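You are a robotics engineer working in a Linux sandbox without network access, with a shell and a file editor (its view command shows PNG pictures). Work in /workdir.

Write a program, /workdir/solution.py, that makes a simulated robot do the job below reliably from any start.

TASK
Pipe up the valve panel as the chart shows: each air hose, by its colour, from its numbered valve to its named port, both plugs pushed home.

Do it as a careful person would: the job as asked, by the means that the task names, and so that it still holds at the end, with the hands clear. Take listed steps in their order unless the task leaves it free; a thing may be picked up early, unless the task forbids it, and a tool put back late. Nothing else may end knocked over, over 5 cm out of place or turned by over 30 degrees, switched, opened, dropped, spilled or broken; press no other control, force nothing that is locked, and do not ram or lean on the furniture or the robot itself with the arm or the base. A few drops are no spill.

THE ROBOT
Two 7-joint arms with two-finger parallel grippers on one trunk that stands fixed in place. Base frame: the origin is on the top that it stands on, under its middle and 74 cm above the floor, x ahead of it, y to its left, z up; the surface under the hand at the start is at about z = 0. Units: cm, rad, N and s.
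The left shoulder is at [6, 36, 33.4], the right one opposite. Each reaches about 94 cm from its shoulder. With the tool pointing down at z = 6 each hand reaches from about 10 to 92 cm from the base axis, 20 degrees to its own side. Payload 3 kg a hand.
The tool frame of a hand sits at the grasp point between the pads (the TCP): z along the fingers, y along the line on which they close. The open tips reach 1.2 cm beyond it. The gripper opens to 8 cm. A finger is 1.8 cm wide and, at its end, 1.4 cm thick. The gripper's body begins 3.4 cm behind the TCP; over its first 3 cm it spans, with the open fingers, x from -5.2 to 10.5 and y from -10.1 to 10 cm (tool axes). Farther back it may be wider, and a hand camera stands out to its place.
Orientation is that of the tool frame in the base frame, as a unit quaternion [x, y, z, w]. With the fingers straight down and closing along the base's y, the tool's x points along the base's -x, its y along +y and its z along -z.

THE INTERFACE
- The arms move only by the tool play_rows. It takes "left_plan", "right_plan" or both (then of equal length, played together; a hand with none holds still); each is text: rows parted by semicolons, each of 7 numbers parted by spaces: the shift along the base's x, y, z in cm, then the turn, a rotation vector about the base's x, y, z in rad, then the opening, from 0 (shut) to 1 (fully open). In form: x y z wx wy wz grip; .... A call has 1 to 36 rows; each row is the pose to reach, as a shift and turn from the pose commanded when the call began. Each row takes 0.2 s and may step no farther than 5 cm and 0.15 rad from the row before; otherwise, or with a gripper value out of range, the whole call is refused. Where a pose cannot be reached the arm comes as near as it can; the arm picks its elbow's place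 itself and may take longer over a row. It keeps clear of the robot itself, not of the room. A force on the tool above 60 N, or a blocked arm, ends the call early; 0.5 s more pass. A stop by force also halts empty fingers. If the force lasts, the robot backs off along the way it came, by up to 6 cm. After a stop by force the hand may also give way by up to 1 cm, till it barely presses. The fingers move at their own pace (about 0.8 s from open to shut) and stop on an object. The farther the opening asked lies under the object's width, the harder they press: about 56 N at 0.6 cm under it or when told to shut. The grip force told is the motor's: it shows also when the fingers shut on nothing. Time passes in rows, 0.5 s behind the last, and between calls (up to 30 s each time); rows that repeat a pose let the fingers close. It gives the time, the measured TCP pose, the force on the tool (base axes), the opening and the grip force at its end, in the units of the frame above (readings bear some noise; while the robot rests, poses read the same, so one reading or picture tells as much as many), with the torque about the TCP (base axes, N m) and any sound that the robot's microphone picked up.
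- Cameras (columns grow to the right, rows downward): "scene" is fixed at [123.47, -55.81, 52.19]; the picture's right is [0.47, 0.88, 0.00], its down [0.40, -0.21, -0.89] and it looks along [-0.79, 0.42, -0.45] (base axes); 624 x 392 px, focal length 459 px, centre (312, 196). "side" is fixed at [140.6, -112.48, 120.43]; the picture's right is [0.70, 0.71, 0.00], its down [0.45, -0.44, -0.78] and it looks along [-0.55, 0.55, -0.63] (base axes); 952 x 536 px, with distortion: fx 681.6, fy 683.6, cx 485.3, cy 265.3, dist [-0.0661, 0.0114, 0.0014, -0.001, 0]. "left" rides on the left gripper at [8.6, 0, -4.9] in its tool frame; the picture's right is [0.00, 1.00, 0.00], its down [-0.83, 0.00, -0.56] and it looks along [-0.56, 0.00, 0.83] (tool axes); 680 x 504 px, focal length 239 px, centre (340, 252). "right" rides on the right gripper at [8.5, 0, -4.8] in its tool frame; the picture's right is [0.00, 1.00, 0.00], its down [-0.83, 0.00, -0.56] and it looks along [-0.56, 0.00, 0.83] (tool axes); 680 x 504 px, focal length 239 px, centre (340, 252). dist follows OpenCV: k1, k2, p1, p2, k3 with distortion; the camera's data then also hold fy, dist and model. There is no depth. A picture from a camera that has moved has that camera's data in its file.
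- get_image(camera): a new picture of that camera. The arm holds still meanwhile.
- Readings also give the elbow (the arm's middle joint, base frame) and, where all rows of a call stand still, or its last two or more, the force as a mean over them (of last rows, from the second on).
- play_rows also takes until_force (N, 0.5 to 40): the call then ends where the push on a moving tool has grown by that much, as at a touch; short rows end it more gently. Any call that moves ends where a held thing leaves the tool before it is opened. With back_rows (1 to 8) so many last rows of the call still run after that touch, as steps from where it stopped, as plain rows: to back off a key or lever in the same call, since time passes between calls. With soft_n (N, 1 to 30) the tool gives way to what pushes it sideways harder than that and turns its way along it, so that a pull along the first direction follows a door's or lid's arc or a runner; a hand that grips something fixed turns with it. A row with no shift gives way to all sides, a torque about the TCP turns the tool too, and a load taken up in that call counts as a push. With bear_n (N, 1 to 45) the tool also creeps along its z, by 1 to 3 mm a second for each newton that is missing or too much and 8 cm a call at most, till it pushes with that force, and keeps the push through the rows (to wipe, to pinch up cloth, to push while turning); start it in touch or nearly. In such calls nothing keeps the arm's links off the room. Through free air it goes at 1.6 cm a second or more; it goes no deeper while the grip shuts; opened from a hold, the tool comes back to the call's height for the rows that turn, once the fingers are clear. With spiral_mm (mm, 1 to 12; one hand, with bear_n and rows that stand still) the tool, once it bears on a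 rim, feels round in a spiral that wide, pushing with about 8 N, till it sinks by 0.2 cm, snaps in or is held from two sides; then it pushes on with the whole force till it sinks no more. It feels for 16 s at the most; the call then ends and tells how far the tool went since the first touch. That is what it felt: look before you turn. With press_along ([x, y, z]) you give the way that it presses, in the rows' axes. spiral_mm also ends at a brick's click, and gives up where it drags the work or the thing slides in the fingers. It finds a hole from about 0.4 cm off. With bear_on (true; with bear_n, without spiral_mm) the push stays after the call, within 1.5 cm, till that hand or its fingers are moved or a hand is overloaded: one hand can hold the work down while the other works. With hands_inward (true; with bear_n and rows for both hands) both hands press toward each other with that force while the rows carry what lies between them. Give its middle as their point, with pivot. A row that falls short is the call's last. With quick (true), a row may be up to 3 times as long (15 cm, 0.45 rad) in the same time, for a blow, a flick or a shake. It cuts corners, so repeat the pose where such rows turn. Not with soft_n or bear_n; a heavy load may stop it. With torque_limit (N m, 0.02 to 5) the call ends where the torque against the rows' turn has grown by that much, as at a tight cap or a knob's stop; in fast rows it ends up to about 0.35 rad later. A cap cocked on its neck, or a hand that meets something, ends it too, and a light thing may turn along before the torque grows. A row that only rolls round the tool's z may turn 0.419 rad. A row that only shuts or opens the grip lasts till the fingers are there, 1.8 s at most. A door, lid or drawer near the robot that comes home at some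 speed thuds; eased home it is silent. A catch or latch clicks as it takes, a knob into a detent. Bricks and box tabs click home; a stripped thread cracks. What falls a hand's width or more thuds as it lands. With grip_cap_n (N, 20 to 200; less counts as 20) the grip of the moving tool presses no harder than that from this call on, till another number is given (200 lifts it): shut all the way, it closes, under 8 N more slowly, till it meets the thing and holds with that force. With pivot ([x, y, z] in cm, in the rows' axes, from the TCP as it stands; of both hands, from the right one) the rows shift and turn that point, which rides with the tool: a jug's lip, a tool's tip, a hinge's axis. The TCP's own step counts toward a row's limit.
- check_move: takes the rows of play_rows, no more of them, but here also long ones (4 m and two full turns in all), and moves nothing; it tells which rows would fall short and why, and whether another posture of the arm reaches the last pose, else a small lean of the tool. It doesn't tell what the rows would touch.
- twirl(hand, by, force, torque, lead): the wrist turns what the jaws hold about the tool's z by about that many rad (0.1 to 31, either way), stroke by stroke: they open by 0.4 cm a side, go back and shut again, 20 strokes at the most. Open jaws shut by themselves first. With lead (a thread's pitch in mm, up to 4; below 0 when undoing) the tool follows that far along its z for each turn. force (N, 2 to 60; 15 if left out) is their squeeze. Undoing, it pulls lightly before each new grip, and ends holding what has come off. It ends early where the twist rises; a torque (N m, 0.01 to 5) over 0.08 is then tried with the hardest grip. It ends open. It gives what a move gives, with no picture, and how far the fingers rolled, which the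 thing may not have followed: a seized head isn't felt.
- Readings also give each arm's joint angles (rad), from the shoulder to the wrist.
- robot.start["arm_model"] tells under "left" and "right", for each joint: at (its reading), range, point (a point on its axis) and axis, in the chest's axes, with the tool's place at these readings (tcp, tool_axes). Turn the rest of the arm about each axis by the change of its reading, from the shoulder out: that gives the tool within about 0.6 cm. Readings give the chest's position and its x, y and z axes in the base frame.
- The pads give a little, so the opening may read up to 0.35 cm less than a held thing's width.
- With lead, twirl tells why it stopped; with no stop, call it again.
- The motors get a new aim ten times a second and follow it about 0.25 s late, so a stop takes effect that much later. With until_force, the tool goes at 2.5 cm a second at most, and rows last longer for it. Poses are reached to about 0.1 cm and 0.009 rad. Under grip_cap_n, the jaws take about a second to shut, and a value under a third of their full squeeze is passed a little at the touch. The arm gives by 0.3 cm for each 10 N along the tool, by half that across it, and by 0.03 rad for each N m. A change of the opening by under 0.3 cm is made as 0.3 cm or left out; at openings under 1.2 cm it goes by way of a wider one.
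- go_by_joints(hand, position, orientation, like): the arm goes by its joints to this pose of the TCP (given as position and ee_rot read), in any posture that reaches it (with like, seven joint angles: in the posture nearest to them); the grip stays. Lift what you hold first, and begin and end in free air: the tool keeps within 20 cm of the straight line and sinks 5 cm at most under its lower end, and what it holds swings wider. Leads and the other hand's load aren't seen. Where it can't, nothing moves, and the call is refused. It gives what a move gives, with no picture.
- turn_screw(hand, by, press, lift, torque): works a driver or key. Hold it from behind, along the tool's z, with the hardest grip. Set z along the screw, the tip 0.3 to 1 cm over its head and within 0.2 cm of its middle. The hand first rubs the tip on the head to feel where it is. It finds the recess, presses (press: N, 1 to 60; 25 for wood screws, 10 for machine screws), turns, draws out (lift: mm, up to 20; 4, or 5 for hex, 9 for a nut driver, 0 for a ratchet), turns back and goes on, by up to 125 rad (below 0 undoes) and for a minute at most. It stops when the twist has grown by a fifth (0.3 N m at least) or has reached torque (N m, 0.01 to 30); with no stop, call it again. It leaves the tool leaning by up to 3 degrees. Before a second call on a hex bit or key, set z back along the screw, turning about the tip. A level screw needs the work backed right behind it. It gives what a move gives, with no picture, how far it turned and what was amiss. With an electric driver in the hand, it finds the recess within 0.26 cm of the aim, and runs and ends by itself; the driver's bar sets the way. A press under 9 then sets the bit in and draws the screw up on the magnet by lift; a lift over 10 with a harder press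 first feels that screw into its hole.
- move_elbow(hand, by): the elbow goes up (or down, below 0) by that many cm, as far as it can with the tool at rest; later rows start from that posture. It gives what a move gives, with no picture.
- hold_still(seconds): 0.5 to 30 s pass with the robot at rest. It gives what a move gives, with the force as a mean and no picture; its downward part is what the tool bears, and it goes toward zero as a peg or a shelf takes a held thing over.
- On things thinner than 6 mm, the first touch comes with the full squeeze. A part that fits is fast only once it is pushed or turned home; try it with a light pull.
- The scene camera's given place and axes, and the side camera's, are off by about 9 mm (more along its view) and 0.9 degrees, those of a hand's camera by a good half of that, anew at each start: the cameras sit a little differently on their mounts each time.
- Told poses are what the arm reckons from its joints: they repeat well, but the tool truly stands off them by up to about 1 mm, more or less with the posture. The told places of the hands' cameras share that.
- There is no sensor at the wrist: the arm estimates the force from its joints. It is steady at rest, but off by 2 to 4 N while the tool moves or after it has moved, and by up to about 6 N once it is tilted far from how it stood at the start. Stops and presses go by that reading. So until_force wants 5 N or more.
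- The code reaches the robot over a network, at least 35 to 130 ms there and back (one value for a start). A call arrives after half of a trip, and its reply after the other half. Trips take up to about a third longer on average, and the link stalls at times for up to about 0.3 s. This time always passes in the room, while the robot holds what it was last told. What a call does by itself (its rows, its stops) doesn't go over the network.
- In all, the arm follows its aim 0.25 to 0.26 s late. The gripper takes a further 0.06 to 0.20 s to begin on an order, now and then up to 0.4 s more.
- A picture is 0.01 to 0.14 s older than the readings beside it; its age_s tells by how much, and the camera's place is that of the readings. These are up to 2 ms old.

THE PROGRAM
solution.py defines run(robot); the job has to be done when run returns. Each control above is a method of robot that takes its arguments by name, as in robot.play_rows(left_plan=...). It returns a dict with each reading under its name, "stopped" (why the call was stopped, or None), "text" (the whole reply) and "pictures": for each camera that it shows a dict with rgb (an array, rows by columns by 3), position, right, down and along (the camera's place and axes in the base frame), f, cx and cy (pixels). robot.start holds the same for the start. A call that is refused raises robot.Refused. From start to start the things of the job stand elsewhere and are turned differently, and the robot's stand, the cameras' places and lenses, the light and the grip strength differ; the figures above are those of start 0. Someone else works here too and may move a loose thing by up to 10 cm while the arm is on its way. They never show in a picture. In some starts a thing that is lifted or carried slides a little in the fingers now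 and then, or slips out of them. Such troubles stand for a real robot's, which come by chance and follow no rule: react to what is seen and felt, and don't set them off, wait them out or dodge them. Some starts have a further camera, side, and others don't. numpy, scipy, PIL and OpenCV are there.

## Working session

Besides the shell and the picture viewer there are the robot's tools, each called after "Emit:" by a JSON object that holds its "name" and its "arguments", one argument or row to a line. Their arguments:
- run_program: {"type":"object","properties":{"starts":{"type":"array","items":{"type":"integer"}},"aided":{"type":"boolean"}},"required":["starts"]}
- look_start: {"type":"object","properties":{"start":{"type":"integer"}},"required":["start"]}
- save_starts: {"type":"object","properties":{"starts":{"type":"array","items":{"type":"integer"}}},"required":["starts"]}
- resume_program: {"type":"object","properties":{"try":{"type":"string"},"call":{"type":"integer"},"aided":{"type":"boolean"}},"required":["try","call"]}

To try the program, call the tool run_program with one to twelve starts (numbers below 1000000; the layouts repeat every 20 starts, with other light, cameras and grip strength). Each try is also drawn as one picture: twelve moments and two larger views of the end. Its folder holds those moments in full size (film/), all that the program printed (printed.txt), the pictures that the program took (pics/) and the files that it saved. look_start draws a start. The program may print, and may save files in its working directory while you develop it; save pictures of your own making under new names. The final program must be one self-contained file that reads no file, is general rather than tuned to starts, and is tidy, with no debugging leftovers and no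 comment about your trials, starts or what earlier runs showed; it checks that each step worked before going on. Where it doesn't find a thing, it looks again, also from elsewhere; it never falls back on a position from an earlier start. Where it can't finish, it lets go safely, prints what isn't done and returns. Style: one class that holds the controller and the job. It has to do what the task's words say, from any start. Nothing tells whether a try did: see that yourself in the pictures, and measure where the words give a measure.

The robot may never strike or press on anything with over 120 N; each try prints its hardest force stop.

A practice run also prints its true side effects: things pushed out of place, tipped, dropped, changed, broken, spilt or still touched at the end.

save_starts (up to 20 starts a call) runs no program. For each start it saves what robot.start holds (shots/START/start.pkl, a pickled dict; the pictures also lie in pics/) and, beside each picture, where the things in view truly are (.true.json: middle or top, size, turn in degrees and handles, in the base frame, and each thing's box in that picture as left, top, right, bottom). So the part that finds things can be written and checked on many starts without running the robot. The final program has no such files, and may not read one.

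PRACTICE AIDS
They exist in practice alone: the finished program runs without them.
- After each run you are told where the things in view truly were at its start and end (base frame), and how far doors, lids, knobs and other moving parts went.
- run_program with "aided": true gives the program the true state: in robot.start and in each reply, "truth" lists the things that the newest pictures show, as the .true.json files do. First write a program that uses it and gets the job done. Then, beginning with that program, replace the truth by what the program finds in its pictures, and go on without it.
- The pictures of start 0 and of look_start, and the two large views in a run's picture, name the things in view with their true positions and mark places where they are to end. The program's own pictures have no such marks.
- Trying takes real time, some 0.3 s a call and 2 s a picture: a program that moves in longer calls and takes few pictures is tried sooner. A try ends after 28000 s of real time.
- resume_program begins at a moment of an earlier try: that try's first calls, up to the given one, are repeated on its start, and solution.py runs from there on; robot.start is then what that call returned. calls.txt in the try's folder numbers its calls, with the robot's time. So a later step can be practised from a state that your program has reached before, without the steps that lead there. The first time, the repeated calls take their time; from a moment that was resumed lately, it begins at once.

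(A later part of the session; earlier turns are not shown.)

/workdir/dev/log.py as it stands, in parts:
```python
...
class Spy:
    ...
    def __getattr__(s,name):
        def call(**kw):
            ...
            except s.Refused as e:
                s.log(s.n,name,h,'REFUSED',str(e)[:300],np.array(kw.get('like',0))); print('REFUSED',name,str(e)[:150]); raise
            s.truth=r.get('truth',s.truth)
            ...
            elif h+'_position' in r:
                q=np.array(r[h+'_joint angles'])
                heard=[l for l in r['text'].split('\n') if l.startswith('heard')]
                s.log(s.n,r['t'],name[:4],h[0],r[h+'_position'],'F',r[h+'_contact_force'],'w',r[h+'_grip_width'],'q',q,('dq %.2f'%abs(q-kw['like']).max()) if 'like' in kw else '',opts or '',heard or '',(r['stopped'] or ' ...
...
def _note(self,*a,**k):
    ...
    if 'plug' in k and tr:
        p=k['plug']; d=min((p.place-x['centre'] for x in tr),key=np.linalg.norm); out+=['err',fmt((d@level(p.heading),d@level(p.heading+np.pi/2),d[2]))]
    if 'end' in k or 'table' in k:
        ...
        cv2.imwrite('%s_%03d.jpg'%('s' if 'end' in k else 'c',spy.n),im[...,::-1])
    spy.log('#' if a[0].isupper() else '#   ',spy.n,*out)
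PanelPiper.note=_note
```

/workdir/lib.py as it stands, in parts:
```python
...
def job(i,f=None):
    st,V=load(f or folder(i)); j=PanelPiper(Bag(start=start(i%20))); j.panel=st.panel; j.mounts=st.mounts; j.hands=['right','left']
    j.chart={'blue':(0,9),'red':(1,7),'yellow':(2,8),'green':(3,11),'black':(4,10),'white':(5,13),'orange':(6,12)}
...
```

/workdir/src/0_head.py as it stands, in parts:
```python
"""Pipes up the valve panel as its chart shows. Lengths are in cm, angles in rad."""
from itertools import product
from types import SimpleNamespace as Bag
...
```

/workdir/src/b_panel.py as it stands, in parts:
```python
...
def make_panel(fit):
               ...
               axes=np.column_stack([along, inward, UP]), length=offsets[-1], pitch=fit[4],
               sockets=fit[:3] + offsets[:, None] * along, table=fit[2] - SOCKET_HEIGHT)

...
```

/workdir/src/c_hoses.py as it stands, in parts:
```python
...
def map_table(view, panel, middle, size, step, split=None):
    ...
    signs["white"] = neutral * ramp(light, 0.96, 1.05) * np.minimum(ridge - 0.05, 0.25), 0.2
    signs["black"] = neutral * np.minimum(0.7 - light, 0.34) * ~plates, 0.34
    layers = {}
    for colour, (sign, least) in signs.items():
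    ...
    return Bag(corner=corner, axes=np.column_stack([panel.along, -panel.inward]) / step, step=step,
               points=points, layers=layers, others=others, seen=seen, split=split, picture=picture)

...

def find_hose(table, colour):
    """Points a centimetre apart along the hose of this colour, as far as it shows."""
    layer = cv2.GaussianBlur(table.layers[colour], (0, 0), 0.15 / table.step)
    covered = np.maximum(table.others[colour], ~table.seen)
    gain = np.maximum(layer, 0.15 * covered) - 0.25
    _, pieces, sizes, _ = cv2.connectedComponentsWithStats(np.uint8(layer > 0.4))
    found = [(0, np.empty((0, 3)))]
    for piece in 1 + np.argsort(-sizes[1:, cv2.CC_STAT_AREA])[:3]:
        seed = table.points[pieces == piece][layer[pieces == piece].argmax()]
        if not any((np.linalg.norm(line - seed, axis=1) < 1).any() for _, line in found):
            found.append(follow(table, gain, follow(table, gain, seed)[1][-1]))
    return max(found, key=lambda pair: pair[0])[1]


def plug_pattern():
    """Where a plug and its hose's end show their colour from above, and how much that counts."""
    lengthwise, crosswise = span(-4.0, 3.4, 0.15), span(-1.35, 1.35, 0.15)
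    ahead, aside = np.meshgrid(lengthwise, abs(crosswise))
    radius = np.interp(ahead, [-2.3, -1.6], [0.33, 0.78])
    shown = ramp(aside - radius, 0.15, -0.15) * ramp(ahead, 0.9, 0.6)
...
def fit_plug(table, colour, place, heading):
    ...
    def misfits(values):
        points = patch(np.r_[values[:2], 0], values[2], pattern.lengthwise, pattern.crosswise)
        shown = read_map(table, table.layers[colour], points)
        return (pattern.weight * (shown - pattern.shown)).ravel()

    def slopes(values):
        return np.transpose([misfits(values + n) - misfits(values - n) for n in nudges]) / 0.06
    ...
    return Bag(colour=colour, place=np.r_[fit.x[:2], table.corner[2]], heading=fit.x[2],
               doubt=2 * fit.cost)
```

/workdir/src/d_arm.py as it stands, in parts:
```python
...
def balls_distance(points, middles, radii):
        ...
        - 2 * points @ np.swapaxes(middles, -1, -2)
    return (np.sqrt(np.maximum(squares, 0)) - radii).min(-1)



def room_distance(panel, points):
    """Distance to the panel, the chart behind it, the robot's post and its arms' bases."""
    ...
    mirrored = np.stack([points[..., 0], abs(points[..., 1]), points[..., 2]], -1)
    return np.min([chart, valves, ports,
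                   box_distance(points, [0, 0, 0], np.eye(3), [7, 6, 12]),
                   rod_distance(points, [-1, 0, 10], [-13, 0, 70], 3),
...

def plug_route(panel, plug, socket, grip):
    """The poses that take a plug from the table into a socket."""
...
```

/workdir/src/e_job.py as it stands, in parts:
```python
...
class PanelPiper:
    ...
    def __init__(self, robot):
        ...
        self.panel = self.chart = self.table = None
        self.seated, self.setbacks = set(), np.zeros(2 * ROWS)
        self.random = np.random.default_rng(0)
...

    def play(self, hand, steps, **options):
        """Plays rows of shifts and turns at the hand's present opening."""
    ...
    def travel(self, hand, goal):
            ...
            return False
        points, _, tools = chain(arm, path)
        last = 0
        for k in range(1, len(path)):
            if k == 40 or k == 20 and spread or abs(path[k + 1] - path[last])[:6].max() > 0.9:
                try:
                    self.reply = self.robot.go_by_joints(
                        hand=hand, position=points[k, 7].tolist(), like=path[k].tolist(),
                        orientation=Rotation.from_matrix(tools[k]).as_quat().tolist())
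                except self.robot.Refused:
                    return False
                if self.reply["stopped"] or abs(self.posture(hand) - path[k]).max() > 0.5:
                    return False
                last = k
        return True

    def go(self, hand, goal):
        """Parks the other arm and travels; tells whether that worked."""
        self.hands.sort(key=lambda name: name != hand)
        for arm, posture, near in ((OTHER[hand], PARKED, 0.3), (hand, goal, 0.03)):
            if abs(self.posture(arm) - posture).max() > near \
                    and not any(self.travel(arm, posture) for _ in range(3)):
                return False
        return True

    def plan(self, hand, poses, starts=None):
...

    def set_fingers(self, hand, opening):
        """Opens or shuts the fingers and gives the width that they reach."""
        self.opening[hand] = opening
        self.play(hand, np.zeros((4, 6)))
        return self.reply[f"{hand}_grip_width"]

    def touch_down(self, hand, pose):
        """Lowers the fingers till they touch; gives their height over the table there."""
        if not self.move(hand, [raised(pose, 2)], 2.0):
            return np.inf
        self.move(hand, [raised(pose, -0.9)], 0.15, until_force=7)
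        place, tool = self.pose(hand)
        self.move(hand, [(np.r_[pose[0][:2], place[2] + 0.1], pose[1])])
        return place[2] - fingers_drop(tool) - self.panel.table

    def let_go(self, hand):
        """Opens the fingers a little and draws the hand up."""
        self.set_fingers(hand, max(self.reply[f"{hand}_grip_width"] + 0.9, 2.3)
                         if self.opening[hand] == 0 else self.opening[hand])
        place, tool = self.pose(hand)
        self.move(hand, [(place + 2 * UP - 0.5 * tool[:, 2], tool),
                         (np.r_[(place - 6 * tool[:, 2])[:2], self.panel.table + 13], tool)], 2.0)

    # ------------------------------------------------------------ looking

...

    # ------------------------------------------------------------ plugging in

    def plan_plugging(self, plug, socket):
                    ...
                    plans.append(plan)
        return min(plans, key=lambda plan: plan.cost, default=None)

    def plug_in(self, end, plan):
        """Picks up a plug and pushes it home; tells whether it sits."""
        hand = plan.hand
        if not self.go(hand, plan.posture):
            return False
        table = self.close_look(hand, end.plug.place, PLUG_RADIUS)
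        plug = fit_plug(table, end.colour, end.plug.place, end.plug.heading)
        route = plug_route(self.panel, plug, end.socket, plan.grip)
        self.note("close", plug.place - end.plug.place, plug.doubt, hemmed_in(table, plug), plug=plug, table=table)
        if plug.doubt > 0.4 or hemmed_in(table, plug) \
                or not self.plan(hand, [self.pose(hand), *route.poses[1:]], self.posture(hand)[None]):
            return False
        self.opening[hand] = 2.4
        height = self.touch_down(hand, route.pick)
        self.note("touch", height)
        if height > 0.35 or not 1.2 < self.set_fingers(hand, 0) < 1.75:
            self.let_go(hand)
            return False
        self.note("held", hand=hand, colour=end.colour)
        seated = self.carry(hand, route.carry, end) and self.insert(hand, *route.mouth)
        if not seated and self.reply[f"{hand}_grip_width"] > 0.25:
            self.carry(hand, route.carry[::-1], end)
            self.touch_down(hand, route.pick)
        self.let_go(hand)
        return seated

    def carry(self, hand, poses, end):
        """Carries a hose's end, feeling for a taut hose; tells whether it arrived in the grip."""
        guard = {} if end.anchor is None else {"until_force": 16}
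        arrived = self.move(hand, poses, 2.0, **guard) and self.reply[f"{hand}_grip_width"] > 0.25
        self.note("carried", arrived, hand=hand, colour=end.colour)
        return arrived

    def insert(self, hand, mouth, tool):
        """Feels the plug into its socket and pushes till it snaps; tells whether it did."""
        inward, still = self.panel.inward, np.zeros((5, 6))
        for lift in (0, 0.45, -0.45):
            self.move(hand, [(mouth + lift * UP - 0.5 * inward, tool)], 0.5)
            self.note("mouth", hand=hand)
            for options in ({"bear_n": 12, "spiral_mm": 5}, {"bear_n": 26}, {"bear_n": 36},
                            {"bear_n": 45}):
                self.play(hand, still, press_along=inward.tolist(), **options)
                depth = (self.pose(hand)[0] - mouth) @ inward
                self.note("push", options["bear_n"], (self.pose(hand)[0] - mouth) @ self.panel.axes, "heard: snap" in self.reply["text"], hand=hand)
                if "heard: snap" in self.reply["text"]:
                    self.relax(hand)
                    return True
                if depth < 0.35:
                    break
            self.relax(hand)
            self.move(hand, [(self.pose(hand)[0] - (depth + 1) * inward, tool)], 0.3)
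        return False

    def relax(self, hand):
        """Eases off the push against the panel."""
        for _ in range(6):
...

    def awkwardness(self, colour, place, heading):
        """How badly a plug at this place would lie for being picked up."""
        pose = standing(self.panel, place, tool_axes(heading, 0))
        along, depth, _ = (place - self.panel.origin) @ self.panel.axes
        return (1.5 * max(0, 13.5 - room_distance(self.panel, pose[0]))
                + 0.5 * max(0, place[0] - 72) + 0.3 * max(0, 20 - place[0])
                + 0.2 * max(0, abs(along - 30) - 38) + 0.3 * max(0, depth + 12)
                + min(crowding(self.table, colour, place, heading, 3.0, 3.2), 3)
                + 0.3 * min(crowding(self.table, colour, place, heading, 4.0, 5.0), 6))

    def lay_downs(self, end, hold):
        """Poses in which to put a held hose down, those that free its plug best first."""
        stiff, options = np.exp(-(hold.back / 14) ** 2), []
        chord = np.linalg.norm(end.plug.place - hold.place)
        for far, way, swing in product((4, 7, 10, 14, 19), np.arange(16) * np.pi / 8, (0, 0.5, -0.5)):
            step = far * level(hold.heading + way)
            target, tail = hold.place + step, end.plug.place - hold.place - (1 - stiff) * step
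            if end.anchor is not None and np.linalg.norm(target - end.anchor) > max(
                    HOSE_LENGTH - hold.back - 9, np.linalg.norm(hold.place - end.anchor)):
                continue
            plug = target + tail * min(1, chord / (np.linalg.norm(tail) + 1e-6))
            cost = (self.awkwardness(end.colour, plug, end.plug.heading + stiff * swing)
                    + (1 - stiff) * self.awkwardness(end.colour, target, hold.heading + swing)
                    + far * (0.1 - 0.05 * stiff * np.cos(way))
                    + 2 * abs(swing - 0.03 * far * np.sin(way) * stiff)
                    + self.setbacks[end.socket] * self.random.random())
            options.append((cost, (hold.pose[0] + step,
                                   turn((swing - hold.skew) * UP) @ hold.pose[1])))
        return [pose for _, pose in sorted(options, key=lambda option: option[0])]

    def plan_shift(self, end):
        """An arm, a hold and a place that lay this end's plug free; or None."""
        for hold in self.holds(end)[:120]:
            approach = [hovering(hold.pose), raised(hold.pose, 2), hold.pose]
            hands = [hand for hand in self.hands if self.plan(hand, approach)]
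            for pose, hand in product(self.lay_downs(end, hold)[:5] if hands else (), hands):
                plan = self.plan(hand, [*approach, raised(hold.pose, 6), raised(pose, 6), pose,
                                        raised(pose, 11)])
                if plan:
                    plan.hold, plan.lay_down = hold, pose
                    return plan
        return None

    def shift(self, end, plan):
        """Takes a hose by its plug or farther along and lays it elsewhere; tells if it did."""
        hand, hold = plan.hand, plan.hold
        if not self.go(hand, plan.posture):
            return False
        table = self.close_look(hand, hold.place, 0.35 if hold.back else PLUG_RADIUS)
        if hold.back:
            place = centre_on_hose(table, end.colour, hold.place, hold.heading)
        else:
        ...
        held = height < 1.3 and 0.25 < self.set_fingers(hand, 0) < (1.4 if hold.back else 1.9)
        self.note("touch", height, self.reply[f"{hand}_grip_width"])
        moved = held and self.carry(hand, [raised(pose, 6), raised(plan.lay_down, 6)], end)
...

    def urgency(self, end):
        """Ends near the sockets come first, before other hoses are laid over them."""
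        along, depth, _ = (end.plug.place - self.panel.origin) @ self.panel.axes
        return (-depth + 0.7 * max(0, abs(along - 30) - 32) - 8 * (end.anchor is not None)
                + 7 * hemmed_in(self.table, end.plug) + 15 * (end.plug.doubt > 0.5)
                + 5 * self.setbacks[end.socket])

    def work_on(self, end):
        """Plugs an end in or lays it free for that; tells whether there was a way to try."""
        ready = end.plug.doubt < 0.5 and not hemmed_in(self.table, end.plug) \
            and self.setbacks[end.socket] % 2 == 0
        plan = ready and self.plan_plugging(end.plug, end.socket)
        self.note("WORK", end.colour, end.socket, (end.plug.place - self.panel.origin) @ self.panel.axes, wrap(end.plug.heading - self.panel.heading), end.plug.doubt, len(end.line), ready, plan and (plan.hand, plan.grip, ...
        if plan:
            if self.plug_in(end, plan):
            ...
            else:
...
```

```bash
cd /workdir && cat > tmp/ed.py <<'E'
import re
def sub(f,a,b):
    s=open(f).read(); assert s.count(a)==1,(f,a,s.count(a)); open(f,'w').write(s.replace(a,b))
def put(f,name,text):
    """replaces a def (function or method) by name"""
    s=open(f).read(); m=re.search(r'^( *)def %s\('%name,s,re.M); assert m,name
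    ind=m.group(1); e=re.compile(r'\n+(?=^ {0,%d}\S)|\n*\Z'%len(ind),re.M).search(s,m.end())
    open(f,'w').write(s[:m.start()]+text.strip('\n')+s[e.start():])
H,G,P,C,T,A,J=('/workdir/src/%s.py'%n for n in '0_head a_geom b_panel c_hoses c_tchart d_arm e_job'.split())
E
cat > tmp/p1.py <<'E'
exec(open('/workdir/tmp/ed.py').read())
sub(P,"table=fit[2] - SOCKET_HEIGHT)","table=fit[2] - SOCKET_HEIGHT,\n               seated=set())")
sub(A,"    return np.min([chart, valves, ports,\n","""    seated = (panel.sockets[sorted(panel.seated)] - panel.origin) @ panel.along
    aside = abs(along[..., None] - seated).min(-1, initial=99)
    plugs = np.linalg.norm([aside, np.minimum(depth + 2.4, 0), height - SOCKET_HEIGHT], axis=0) - 0.8
    return np.min([chart, valves, ports, plugs,
""")
sub(A,"radii).min(-1)\n\n\n\n","radii).min(-1)\n\n\n")
put(A,'plug_route','''
def plug_route(panel, plug, socket, grip, pick=None):
    """The poses that take a plug from where it lies into a socket."""
    lean, camera_ahead = grip
    axis = np.cos(plug.pitch) * level(plug.heading) + np.sin(plug.pitch) * UP
    if pick is None:
        place = plug.place - GRIP_BACK * axis
        tool = tool_axes(plug.heading, lean + np.clip(plug.pitch, -0.3, 0.15), camera_ahead)
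        pick = raised(standing(panel, place, tool), max(place[2] - panel.table - PLUG_RADIUS, 0))
    tool = tool_axes(panel.heading, lean + np.clip(plug.pitch, -0.3, 0.15) - plug.pitch, camera_ahead)
    tip = (plug.place + PLUG_TIP * axis - pick[0]) @ pick[1] * [1, 0, 1]
    mouth = panel.sockets[socket] - tool @ tip
    carry = [raised(pick, 2), (pick[0] + 8 * UP - 2 * level(plug.heading), pick[1]),
             (mouth - 4 * panel.inward + 5 * UP, tool),
             (mouth - 1.3 * panel.inward + 3 * UP, tool), (mouth - 1.2 * panel.inward, tool)]
    seat = (mouth + STEM * panel.inward, tool)
    leave = (seat[0] + 9 * UP - 2 * panel.inward, tool)
    return Bag(pick=pick, carry=carry, mouth=(mouth, tool),
               poses=[hovering(pick), raised(pick, 2), pick, *carry, seat, leave])
''')
sub(C,'''    signs["black"] = neutral * np.minimum(0.7 - light, 0.34) * ~plates, 0.34
''','''    dark = np.float32(neutral * np.minimum(0.7 - light, 0.34) * ~plates)
    signs["black"] = neutral * cv2.morphologyEx(dark, cv2.MORPH_CLOSE, disc(0.45 / step)), 0.34
''')
sub(C,"points=points, layers=layers, others=others, seen=seen, split=split, picture=picture)","points=points, layers=layers, others=others, seen=seen, split=split, eye=view.place, picture=picture)")
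put(C,'find_hose','''
def find_hose(table, colour):
    """Points a centimetre apart along the hose of this colour, as far as it shows."""
    layer = cv2.GaussianBlur(table.layers[colour], (0, 0), 0.15 / table.step)
    line = longest_stretch(table, colour, layer)
    while 8 < len(line) < HOSE_LENGTH - 3:
        pixels = np.int32((line - table.corner) @ table.axes)
        cv2.polylines(layer, [pixels], False, 0, round(1.8 / table.step))
        more = longest_stretch(table, colour, layer)
        if len(more) < 4:
            break
        line, more = min(product((line, line[::-1]), (more, more[::-1])),
                         key=lambda pair: gap_cost(table, *pair))
        gap = round(np.linalg.norm(line[-1] - more[0]))
        if gap_cost(table, line, more) > 6 or len(line) + gap + len(more) > HOSE_LENGTH + 9:
            break
        line = np.vstack([line, np.linspace(line[-1], more[0], gap + 1)[1:-1], more])
    return line
''')
sub(C,"def find_hose(",'''def longest_stretch(table, colour, layer):
    covered = np.maximum(table.others[colour], ~table.seen)
    gain = np.maximum(layer, 0.15 * covered) - 0.25
    _, pieces, sizes, _ = cv2.connectedComponentsWithStats(np.uint8(layer > 0.4))
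    found = [(0, np.empty((0, 3)))]
    for piece in 1 + np.argsort(-sizes[1:, cv2.CC_STAT_AREA])[:3]:
        seed = table.points[pieces == piece][layer[pieces == piece].argmax()]
        if not any((np.linalg.norm(line - seed, axis=1) < 1).any() for _, line in found):
            found.append(follow(table, gain, follow(table, gain, seed)[1][-1]))
    return max(found, key=lambda pair: pair[0])[1]


def gap_cost(table, line, more):
    """How unlikely it is that one stretch of hose goes on as the other; hidden parts count little."""
    seen = read_map(table, table.seen, np.linspace(line[-1], more[0], 12)).mean()
    return np.linalg.norm(line[-1] - more[0]) * (0.2 + 0.8 * seen)


def find_hose(''')
sub(C,'''        shown = read_map(table, table.layers[colour], points)
        return (pattern.weight * (shown - pattern.shown)).ravel()
''','''        shown = read_map(table, table.layers[colour], points)
        covered = read_map(table, table.others[colour], points)
        return (pattern.weight * (shown - pattern.shown) * (1 - 0.4 * covered)).ravel()
''')
sub(C,'''               doubt=2 * fit.cost)
''','''               pitch=0.0, doubt=2 * fit.cost, eye=table.eye)


def in_depth(plug, again):
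    """A plug with its height and pitch, from two sightings that both took it to lie flat."""
    ray = plug.place - plug.eye
    first, second = (np.cross(p.place - p.eye, level(p.heading)) for p in (plug, again))
    place = plug.eye + ray * (second @ (again.eye - plug.eye)) / (second @ ray)
    axis = unit(np.cross(first, second))
    axis *= np.sign(axis @ level(plug.heading))
    return Bag(**{**vars(plug), "place": place, "heading": bearing(axis), "pitch": np.arcsin(axis[2])})
''')
sub(J,"self.seated, self.setbacks = set(), np.zeros(2 * ROWS)","self.blocked, self.setbacks = set(), np.zeros(2 * ROWS)")
s=open(J).read().replace('self.seated','self.panel.seated'); open(J,'w').write(s)
sub(J,'''    def play(self''','''    def force(self, hand):
        return np.array(self.reply[f"{hand}_contact_force"])

    def width(self, hand):
        return self.reply[f"{hand}_grip_width"]

    def play(self''')
sub(J,'''        points, _, tools = chain(arm, path)
        last = 0
        for k in range(1, len(path)):
            if k == 40 or k == 20 and spread or abs(path[k + 1] - path[last])[:6].max() > 0.9:
                try:
                    self.reply = self.robot.go_by_joints(
                        hand=hand, position=points[k, 7].tolist(), like=path[k].tolist(),
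                        orientation=Rotation.from_matrix(tools[k]).as_quat().tolist())
                except self.robot.Refused:
                    return False
                if self.reply["stopped"] or abs(self.posture(hand) - path[k]).max() > 0.5:
                    return False
                last = k
        return True
''','''        last = 0
        for k in range(1, len(path)):
            if k == 40 or k == 20 and spread or abs(path[k + 1] - path[last])[:6].max() > 0.9:
                if not self.swing(hand, path[last + 1:k + 1]):
                    return False
                last = k
        return True

    def swing(self, hand, path):
        """Follows postures by the joints as far as the robot agrees to, and the rest by rows."""
        points, _, tools = chain(self.arms[hand], path)
        poses, done = list(zip(points[:, 7], tools)), 0
        for k in range(len(path) - 1, 0, -3):
            with suppress(self.robot.Refused):
                self.reply = self.robot.go_by_joints(
                    hand=hand, position=points[k, 7].tolist(), like=path[k].tolist(),
                    orientation=Rotation.from_matrix(tools[k]).as_quat().tolist())
                done = k + 1
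                break
        if done and self.reply["stopped"] or not self.move(hand, poses[done:]):
            return False
        return abs(self.posture(hand) - path[-1]).max() < 0.6
''')
sub(H,"from itertools","from contextlib import suppress\nfrom itertools")
put(J,'set_fingers','''
    def set_fingers(self, hand, opening):
        """Opens or shuts the fingers and gives the width that they reach."""
        self.opening[hand] = opening
        self.play(hand, np.zeros((4, 6)))
        return self.width(hand)
''')
put(J,'touch_down','''
    def touch_down(self, hand, pose):
        """Lowers the fingers to a pose or till they touch; gives their height over the table."""
        if not self.move(hand, [raised(pose, 2)], 2.0):
            return np.inf
        spare = pose[0][2] - fingers_drop(pose[1]) - self.panel.table
        self.move(hand, [raised(pose, -0.8 if spare < 0.3 else 0)], 0.15, until_force=7)
        place, tool = self.pose(hand)
        height = place[2] - fingers_drop(tool) - self.panel.table
        self.move(hand, [(np.r_[pose[0][:2], place[2] + (0.1 if height < 0.25 else -0.05)], pose[1])])
        return height
''')
put(J,'let_go','''
    def let_go(self, hand):
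        """Opens the fingers a little and draws the hand up."""
        if self.opening[hand] == 0:
            self.set_fingers(hand, max(self.width(hand) + 0.9, 2.3))
        place, tool = self.pose(hand)
        self.move(hand, [(place + 2 * UP - 0.5 * tool[:, 2], tool),
                         (np.r_[(place - 6 * tool[:, 2])[:2], self.panel.table + 13], tool)], 2.0)
''')
sub(J,'''    # ------------------------------------------------------------ plugging in
''','''    def locate(self, hand, plug):
        """The plug under the hovering hand, from two looks side by side; None if it isn't there."""
        table = self.close_look(hand, plug.place, PLUG_RADIUS)
        plug = fit_plug(table, plug.colour, plug.place, plug.heading)
        self.note("close", plug.doubt, hemmed_in(table, plug), plug=plug, table=table)
        if plug.doubt > 0.3:
            return None
        place, tool = self.pose(hand)
        for aside in sorted((place + 6 * tool[:, 1], place - 6 * tool[:, 1]),
                            key=lambda spot: -hand_gap(self.panel, spot, tool)):
            if self.can_follow(hand, [(aside, tool)]) and self.move(hand, [(aside, tool)]):
                table = self.close_look(hand, plug.place, PLUG_RADIUS)
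                self.move(hand, [(place, tool)])
                again = fit_plug(table, plug.colour, plug.place, plug.heading)
                solid = in_depth(plug, again)
                lift = solid.place[2] - plug.place[2]
                self.note("stereo", again.doubt, lift, solid.pitch, plug=solid, table=table)
                return solid if again.doubt < 0.3 and 0.25 < lift < 4 and abs(solid.pitch) < 0.6 else plug
        return plug

    # ------------------------------------------------------------ plugging in
''')
sub(J,'''    def set_fingers(''','''    def can_follow(self, hand, poses):
        return self.plan(hand, [self.pose(hand), *poses], self.posture(hand)[None]) is not None

    def set_fingers(''')
put(J,'plug_in','''
    def plug_in(self, end, plan):
        """Picks up a plug and pushes it home; tells whether it sits."""
        hand = plan.hand
        self.blocked.add(end.socket)
        if not self.go(hand, plan.posture):
            return False
        self.opening[hand] = 2.3
        plug = self.locate(hand, end.plug)
        if plug is None:
            if self.setbacks[end.socket] % 2 == 0:
                self.blocked.discard(end.socket)
            return False
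        route = plug_route(self.panel, plug, end.socket, plan.grip)
        if not self.can_follow(hand, route.poses[1:]):
            self.note("cannot follow")
            return False
        height = self.touch_down(hand, route.pick)
        held = height < plug.place[2] - self.panel.table + 0.3 and 1.3 < self.set_fingers(hand, 0) < 1.7
        self.note("touch", height, self.width(hand), hand=hand)
        if not held:
            self.let_go(hand)
            return False
        self.blocked.discard(end.socket)
        plug.place[2] = max(plug.place[2] + height * (height < 0.25), self.panel.table + height + 0.25)
        route = plug_route(self.panel, plug, end.socket, plan.grip, self.pose(hand))
        seated = self.carry(hand, route.carry, end) and self.insert(hand, *route.mouth)
        if not seated and self.width(hand) > 0.25:
            self.take_back(hand, route)
        self.let_go(hand)
        return seated

    def take_back(self, hand, route):
        """Lays a plug back the way it came."""
        place = self.pose(hand)[0]
        reached = np.argmin([np.linalg.norm(pose[0] - place) for pose in route.carry])
        if self.move(hand, route.carry[reached::-1], 2.0):
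            self.touch_down(hand, route.pick)
''')
put(J,'carry','''
    def carry(self, hand, poses, end):
        """Carries a hose's end, feeling for a taut hose; tells whether it arrived in the grip."""
        guard = {"until_force": 18} if self.panel.seated else {}
        arrived = self.move(hand, poses, 2.0, **guard) and self.width(hand) > 0.25
        self.note("carried", arrived, self.width(hand), hand=hand, colour=end.colour, shot=not arrived)
        return arrived
''')
put(J,'insert','''
    def insert(self, hand, mouth, tool):
        """Feels the plug into its socket and pushes it home; tells whether it sits."""
        inward = self.panel.inward
        for lift in (0, 0.35, -0.35, 0.7, -0.7):
            self.move(hand, [(mouth + lift * UP - 0.6 * inward, tool)], 0.5)
            if self.width(hand) < 1.2:
                break
            rest = self.force(hand)
            self.play(hand, np.zeros((5, 6)), press_along=inward.tolist(), bear_n=12, spiral_mm=5)
            self.note("felt", lift, (self.pose(hand)[0] - mouth) @ self.panel.axes, hand=hand)
            if self.snapped() or (self.pose(hand)[0] - mouth) @ inward > 0.4 and self.push_home(hand, rest):
                return True
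            self.note("failed", hand=hand, shot=True)
            place = self.pose(hand)[0]
            self.move(hand, [(place - ((place - mouth) @ inward + 1) * inward, tool)], 0.4)
        return False

    def snapped(self):
        return any(line.startswith("heard") and "snap" in line for line in self.reply["text"].split("\\n"))
''')
put(J,'relax','''
    def push_home(self, hand, rest):
        """Pushes ever harder, giving way to side forces, till the plug snaps in; tells if it did."""
        inward, aside, given = self.panel.inward, np.zeros(3), np.zeros(3)
        for push in (20, 28, 35, 41, 45, 45, 45):
            self.play(hand, [np.r_[aside, 0, 0, 0]] * 5, press_along=inward.tolist(), bear_n=push)
            given += aside
            home, force = self.snapped(), self.force(hand) - rest
            self.note("push", push, force @ self.panel.axes, home, hand=hand)
            if home:
                break
            aside = 0.03 * (force - (force @ inward) * inward)
        self.play(hand, [np.r_[-given * min(row / 3, 1), 0, 0, 0] for row in range(1, 8)],
                  press_along=inward.tolist(), bear_n=3)
        return home or self.snapped()
''')
put(J,'awkwardness','''
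    def awkwardness(self, colour, place, heading):
        """How badly a plug at this place would lie for being picked up."""
        spot = np.r_[place[:2], self.panel.table + 3]
        along, depth, _ = (place - self.panel.origin) @ self.panel.axes
        cramped = min(np.linalg.norm((place - arm.shoulder)[:2]) for arm in self.arms.values())
        return (1.5 * max(0, 12.5 - room_distance(self.panel, spot)) + 0.4 * max(0, 29 - cramped)
                + 0.5 * max(0, place[0] - 72) + 0.3 * max(0, 20 - place[0])
                + 0.2 * max(0, abs(along - 30) - 42) + 0.3 * max(0, depth + 12)
                + min(crowding(self.table, colour, place, heading, 2.4, 2.8), 5)
                + 0.2 * min(crowding(self.table, colour, place, heading, 4.0, 5.0), 12))
''')
put(J,'lay_downs','''
    def lay_downs(self, end, hold):
        """A spread of poses in which to put a held hose down, each with where its plug would lie."""
        stiff, options, chosen = np.exp(-(hold.back / 14) ** 2), [], []
        chord = np.linalg.norm(end.plug.place - hold.place)
        for far, way, swing in product((4, 7, 10, 14, 19), np.arange(16) * np.pi / 8, (0, 0.5, -0.5)):
            step = far * level(hold.heading + way)
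            target = hold.place + step
            if end.anchor is not None and np.linalg.norm(target - end.anchor) > max(
                    HOSE_LENGTH - hold.back - 9, np.linalg.norm(hold.place - end.anchor)):
                continue
            tail = turn(stiff * swing * UP) @ (end.plug.place - hold.place) - (1 - stiff) * step
            plug = Bag(place=target + tail * min(1, chord / (np.linalg.norm(tail) + 1e-6)),
                       heading=end.plug.heading + stiff * swing, pitch=0.0)
            cost = (self.awkwardness(end.colour, plug.place, plug.heading)
                    + (1 - stiff) * self.awkwardness(end.colour, target, hold.heading + swing)
                    + far * (0.1 - 0.05 * stiff * np.cos(way))
                    + 2 * abs(swing - 0.04 * far * np.sin(way) * stiff)
                    + self.setbacks[end.socket] * self.random.random())
            options.append(Bag(cost=cost, plug=plug, pose=(
                hold.pose[0] + step, turn((swing - hold.skew) * UP) @ hold.pose[1])))
        for option in sorted(options, key=lambda option: option.cost):
            if all(np.linalg.norm(option.pose[0] - other.pose[0]) > 4.5 for other in chosen):
                chosen.append(option)
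        return [option for option in chosen[:7] if option.cost < chosen[0].cost + 6]
''')
put(J,'plan_shift','''
    def plan_shift(self, end):
        """An arm, a hold and a place that lay this end's plug ready to be taken; or None."""
        plans = []
        for hold in self.holds(end)[:120]:
            approach = [hovering(hold.pose), raised(hold.pose, 2), hold.pose]
            hands = [hand for hand in self.hands if self.plan(hand, approach)]
            for option in self.lay_downs(end, hold) if hands else ():
                poses = [*approach, raised(hold.pose, 6), raised(option.pose, 6), option.pose,
                         raised(option.pose, 11)]
                plan = cheapest(self.plan(hand, poses) for hand in hands)
                if plan:
                    plan.hold, plan.lay_down = hold, option.pose
                    if self.plan_plugging(option.plug, end.socket):
                        return plan
                    plan.cost += hold.cost + option.cost
                    plans.append(plan)
            if len(plans) > 8:
                break
        return cheapest(plans)
''')
sub(J,"        return min(plans, key=lambda plan: plan.cost, default=None)","        return cheapest(plans)")
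sub(A,"def plug_route(",'''def cheapest(plans):
    return min(filter(None, plans), key=lambda plan: plan.cost, default=None)


def plug_route(''')
put(J,'urgency','''
    def urgency(self, end):
        """Plugs in front of the sockets come first, before finished hoses hang over them."""
        along, depth, _ = (end.plug.place - self.panel.origin) @ self.panel.axes
        distance = -depth + np.clip(2 * (abs(along - 30) - 32), 0, 22)
        return (distance + 14 * (end.anchor is not None and distance > 14)
                + 4 * hemmed_in(self.table, end.plug) + 15 * (end.plug.doubt > 0.45)
                + 4 * self.setbacks[end.socket])
''')
put(J,'work_on','''
    def work_on(self, end):
        """Plugs an end in or lays it ready for that; tells whether there was a way to try."""
        ready = end.plug.doubt < 0.45 and end.socket not in self.blocked
        self.blocked.discard(end.socket)
        plan = ready and self.plan_plugging(end.plug, end.socket)
        self.note("WORK", end.colour, end.socket, ((end.plug.place - self.panel.origin) @ self.panel.axes)[:2], wrap(end.plug.heading - self.panel.heading), end.plug.doubt, len(end.line), ready, plan and (plan.hand, plan.grip, plan.cost), end=end)
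        if plan:
            if self.plug_in(end, plan):
                self.panel.seated.add(end.socket)
                self.note("seated")
            else:
                self.setbacks[end.socket] += 1
            return True
        plan = self.plan_shift(end)
        self.note("shift", plan and (plan.hand, plan.hold.back, plan.hold.skew, plan.hold.pose[1][2, 0], plan.hold.cost, ((plan.lay_down[0] - plan.hold.pose[0]) @ self.panel.axes)[:2]))
        self.setbacks[end.socket] += 0.25 if plan and self.shift(end, plan) else 1
        return bool(plan)
''')
sub(J,'''        if plug is None:
            if self.setbacks[end.socket] % 2 == 0:
''','''        if plug is None:
            if self.setbacks[end.socket] % 2 < 1:
''')
sub(J,'self.note("touch", height, self.reply[f"{hand}_grip_width"])','self.note("touch", height, self.width(hand))')
put(J,'pipe_up','''
    def inspect(self):
        """Looks along the sockets and takes those that show empty off the seated ones."""
        for sockets in np.split(np.arange(2 * ROWS), 2):
            along = (self.panel.sockets[sockets].mean(0) - self.panel.origin) @ self.panel.along
            view = self.look_at(self.panel.sockets[sockets], on_table(self.panel, along, 15, 25))
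            if view:
                self.panel.seated -= set(find_rings(view, self.panel, 0.8, 0.8)[0]) & set(sockets)
            self.note("INSPECT", bool(view), len(self.panel.seated))

    def pipe_up(self):
        self.find_panel()
        for hand in HANDS:
            self.calibrate(hand)
        self.study_chart()
        spot = 0
        for _ in range(ROUNDS):
            ends = sorted(self.survey(SURVEY_SPOTS[spot % len(SURVEY_SPOTS)]), key=self.urgency)
            spot = 0 if any(self.work_on(end) for end in ends) else spot + 1
            if len(self.panel.seated) == 2 * ROWS:
                self.inspect()
            if len(self.panel.seated) == 2 * ROWS:
                return
''')
L='/workdir/dev/log.py'
sub(L,"; print('REFUSED',name,str(e)[:150]); raise","; raise")
sub(L,"            s.n+=1\n","            s.n+=1\n            if s.t>CAP and name=='get_image': raise TimeoutError\n")
sub(L,"s.n=0;","s.n=0; s.t=0;")
sub(L,"                q=np.array(r[h+'_joint angles'])\n","                q=np.array(r[h+'_joint angles']); s.t=r['t']\n")
sub(L,"d=min((p.place-x['centre'] for x in tr),key=np.linalg.norm); out+=['err',fmt((d@level(p.heading),d@level(p.heading+np.pi/2),d[2]))]",
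 "x=min(tr,key=lambda x:np.linalg.norm(x['centre']-p.place)); d=p.place-x['centre']; out+=['err',fmt((d@level(p.heading),d@level(p.heading+np.pi/2),d[2])),'tilt',str(x.get('tilt'))]")
sub(L,"    spy.log('#' if","""    if k.get('shot'):
        for cam in (k['hand'],'side' if 'side' in spy.start['pictures'] else 'scene'):
            spy.n+=1; cv2.imwrite('%s_%03d.jpg'%('h' if cam==k['hand'] else 'o',spy.n),spy.r.get_image(camera=cam)['pictures'][cam]['rgb'][...,::-1])
    if a[0]=='WORK': out.append('t%d'%spy.t)
    spy.log('#' if""")
E
python3 tmp/p1.py && cat > dev/full.py <<'E'
CAP=1100
def run(robot):
    spy=Spy(robot); j=spy.job=PanelPiper(spy); t=time.process_time()
    try:
        j.pipe_up()
    except TimeoutError: pass
    finally:
        print('seated',len(j.panel.seated),'setbacks',j.setbacks.astype(int),'rounds',sum('WORK' in l for l in spy.lines),'cpu',round(time.process_time()-t)); spy.save()
E
sed -i 's/j.panel=st.panel;/j.panel=make_panel(st.panel.fit);/' lib.py
./build.sh dev/full.py; cat tmp/t3.py
```

```text
exec(open('lib.py').read())
for i in map(int,sys.argv[1:]):
    j,V=job(i); P=j.panel; v=[v for v in V if v.tag.startswith('run')][0]
    j.table=map_table(v,P,on_table(P,30,22,.6),(130,64),.15); out=[]; t=time.time()
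    for e in sorted([e for c in j.chart for e in j.loose_ends(c)],key=j.urgency):
        u,d,_=(e.plug.place-P.origin)@P.axes; pl=j.plan_plugging(e.plug,e.socket); s='%s(%d,%d)'%(e.colour[:3],u,-d)+'*'*int(hemmed_in(j.table,e.plug))
        if pl: s+=pl.hand[0]+str(PLUG_GRIPS.index(pl.grip))
        else:
            p=j.plan_shift(e); s+='-' if not p else 'S%d/%.1f'%(p.hold.back,p.hold.skew)
        out.append(s)
    print(i,round(time.time()-t),' '.join(out),flush=True)
```

```bash
cd /workdir && (python3 tmp/t3.py 0 & python3 tmp/t3.py 13; wait); python3 tmp/t5.py 010_start3 343 1029; python3 -m pyflakes solution.py 2>&1 | head -5; rm -rf runs/010_start3/pics
```

```text
13 8 bla(1,2)*S57/-0.8 yel(1,6)r0 bla(64,4)S0/0.0 ora(1,13)r0 blu(50,11)*r0 gre(53,17)l0 yel(61,13)*r0 whi(4,21)r0 ora(64,15)*r0 red(0,24)r0 blu(-9,10)r2 gre(-9,18)r0 red(55,32)*S28/0.0 whi(66,29)S0/0.0
0 8 bla(60,3)S0/0.8 bla(0,4)S0/-0.4 yel(49,2)*S5/1.1 blu(6,12)*l0 gre(57,17)r2 ora(50,17)r2 blu(64,13)r0 whi(60,21)r2 red(55,26)r0 yel(-13,4)S7/-0.4 gre(-3,23)*l0 ora(-11,15)r2 whi(0,33)l2 red(-8,25)S0/-0.4
python3.13: No module named pyflakes
```

View /workdir/tmp/a.png

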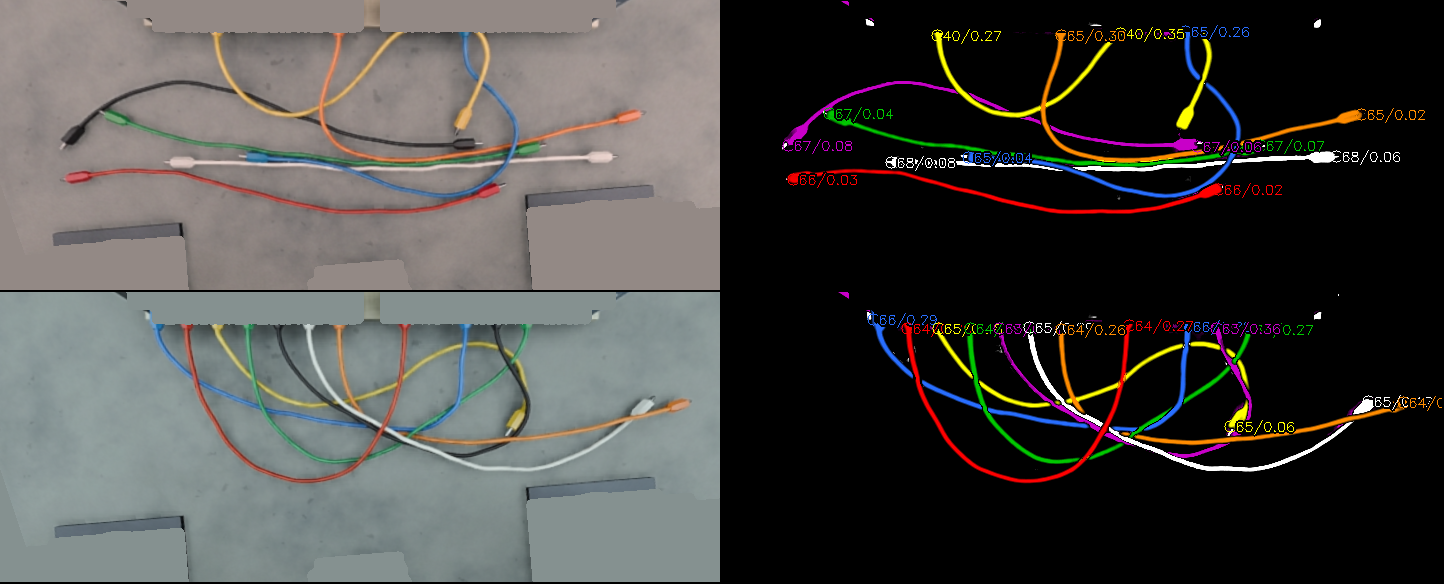

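```bash
cd /workdir && python3 - <<'E'
exec(open('/workdir/tmp/ed.py').read())
sub(C,"    seen = read_map(table, table.seen, np.linspace(line[-1], more[0], 12)).mean()\n","    open_table = cv2.erode(np.uint8(table.seen), disc(1.2 / table.step))\n    seen = read_map(table, open_table, np.linspace(line[-1], more[0], 12)).mean()\n")
E
./build.sh dev/full.py; python3 - <<'E'
exec(open('/workdir/lib.py').read())
j,V=job(3,'runs/010_start3'); P=j.panel; v=[v for v in V if v.n==343][0]
T=map_table(v,P,on_table(P,30,22,.6),(130,64),.15); print([len(find_hose(T,c)) for c in j.chart])
E
```

```text
[65, 66, 67, 67, 67, 68, 65]
```

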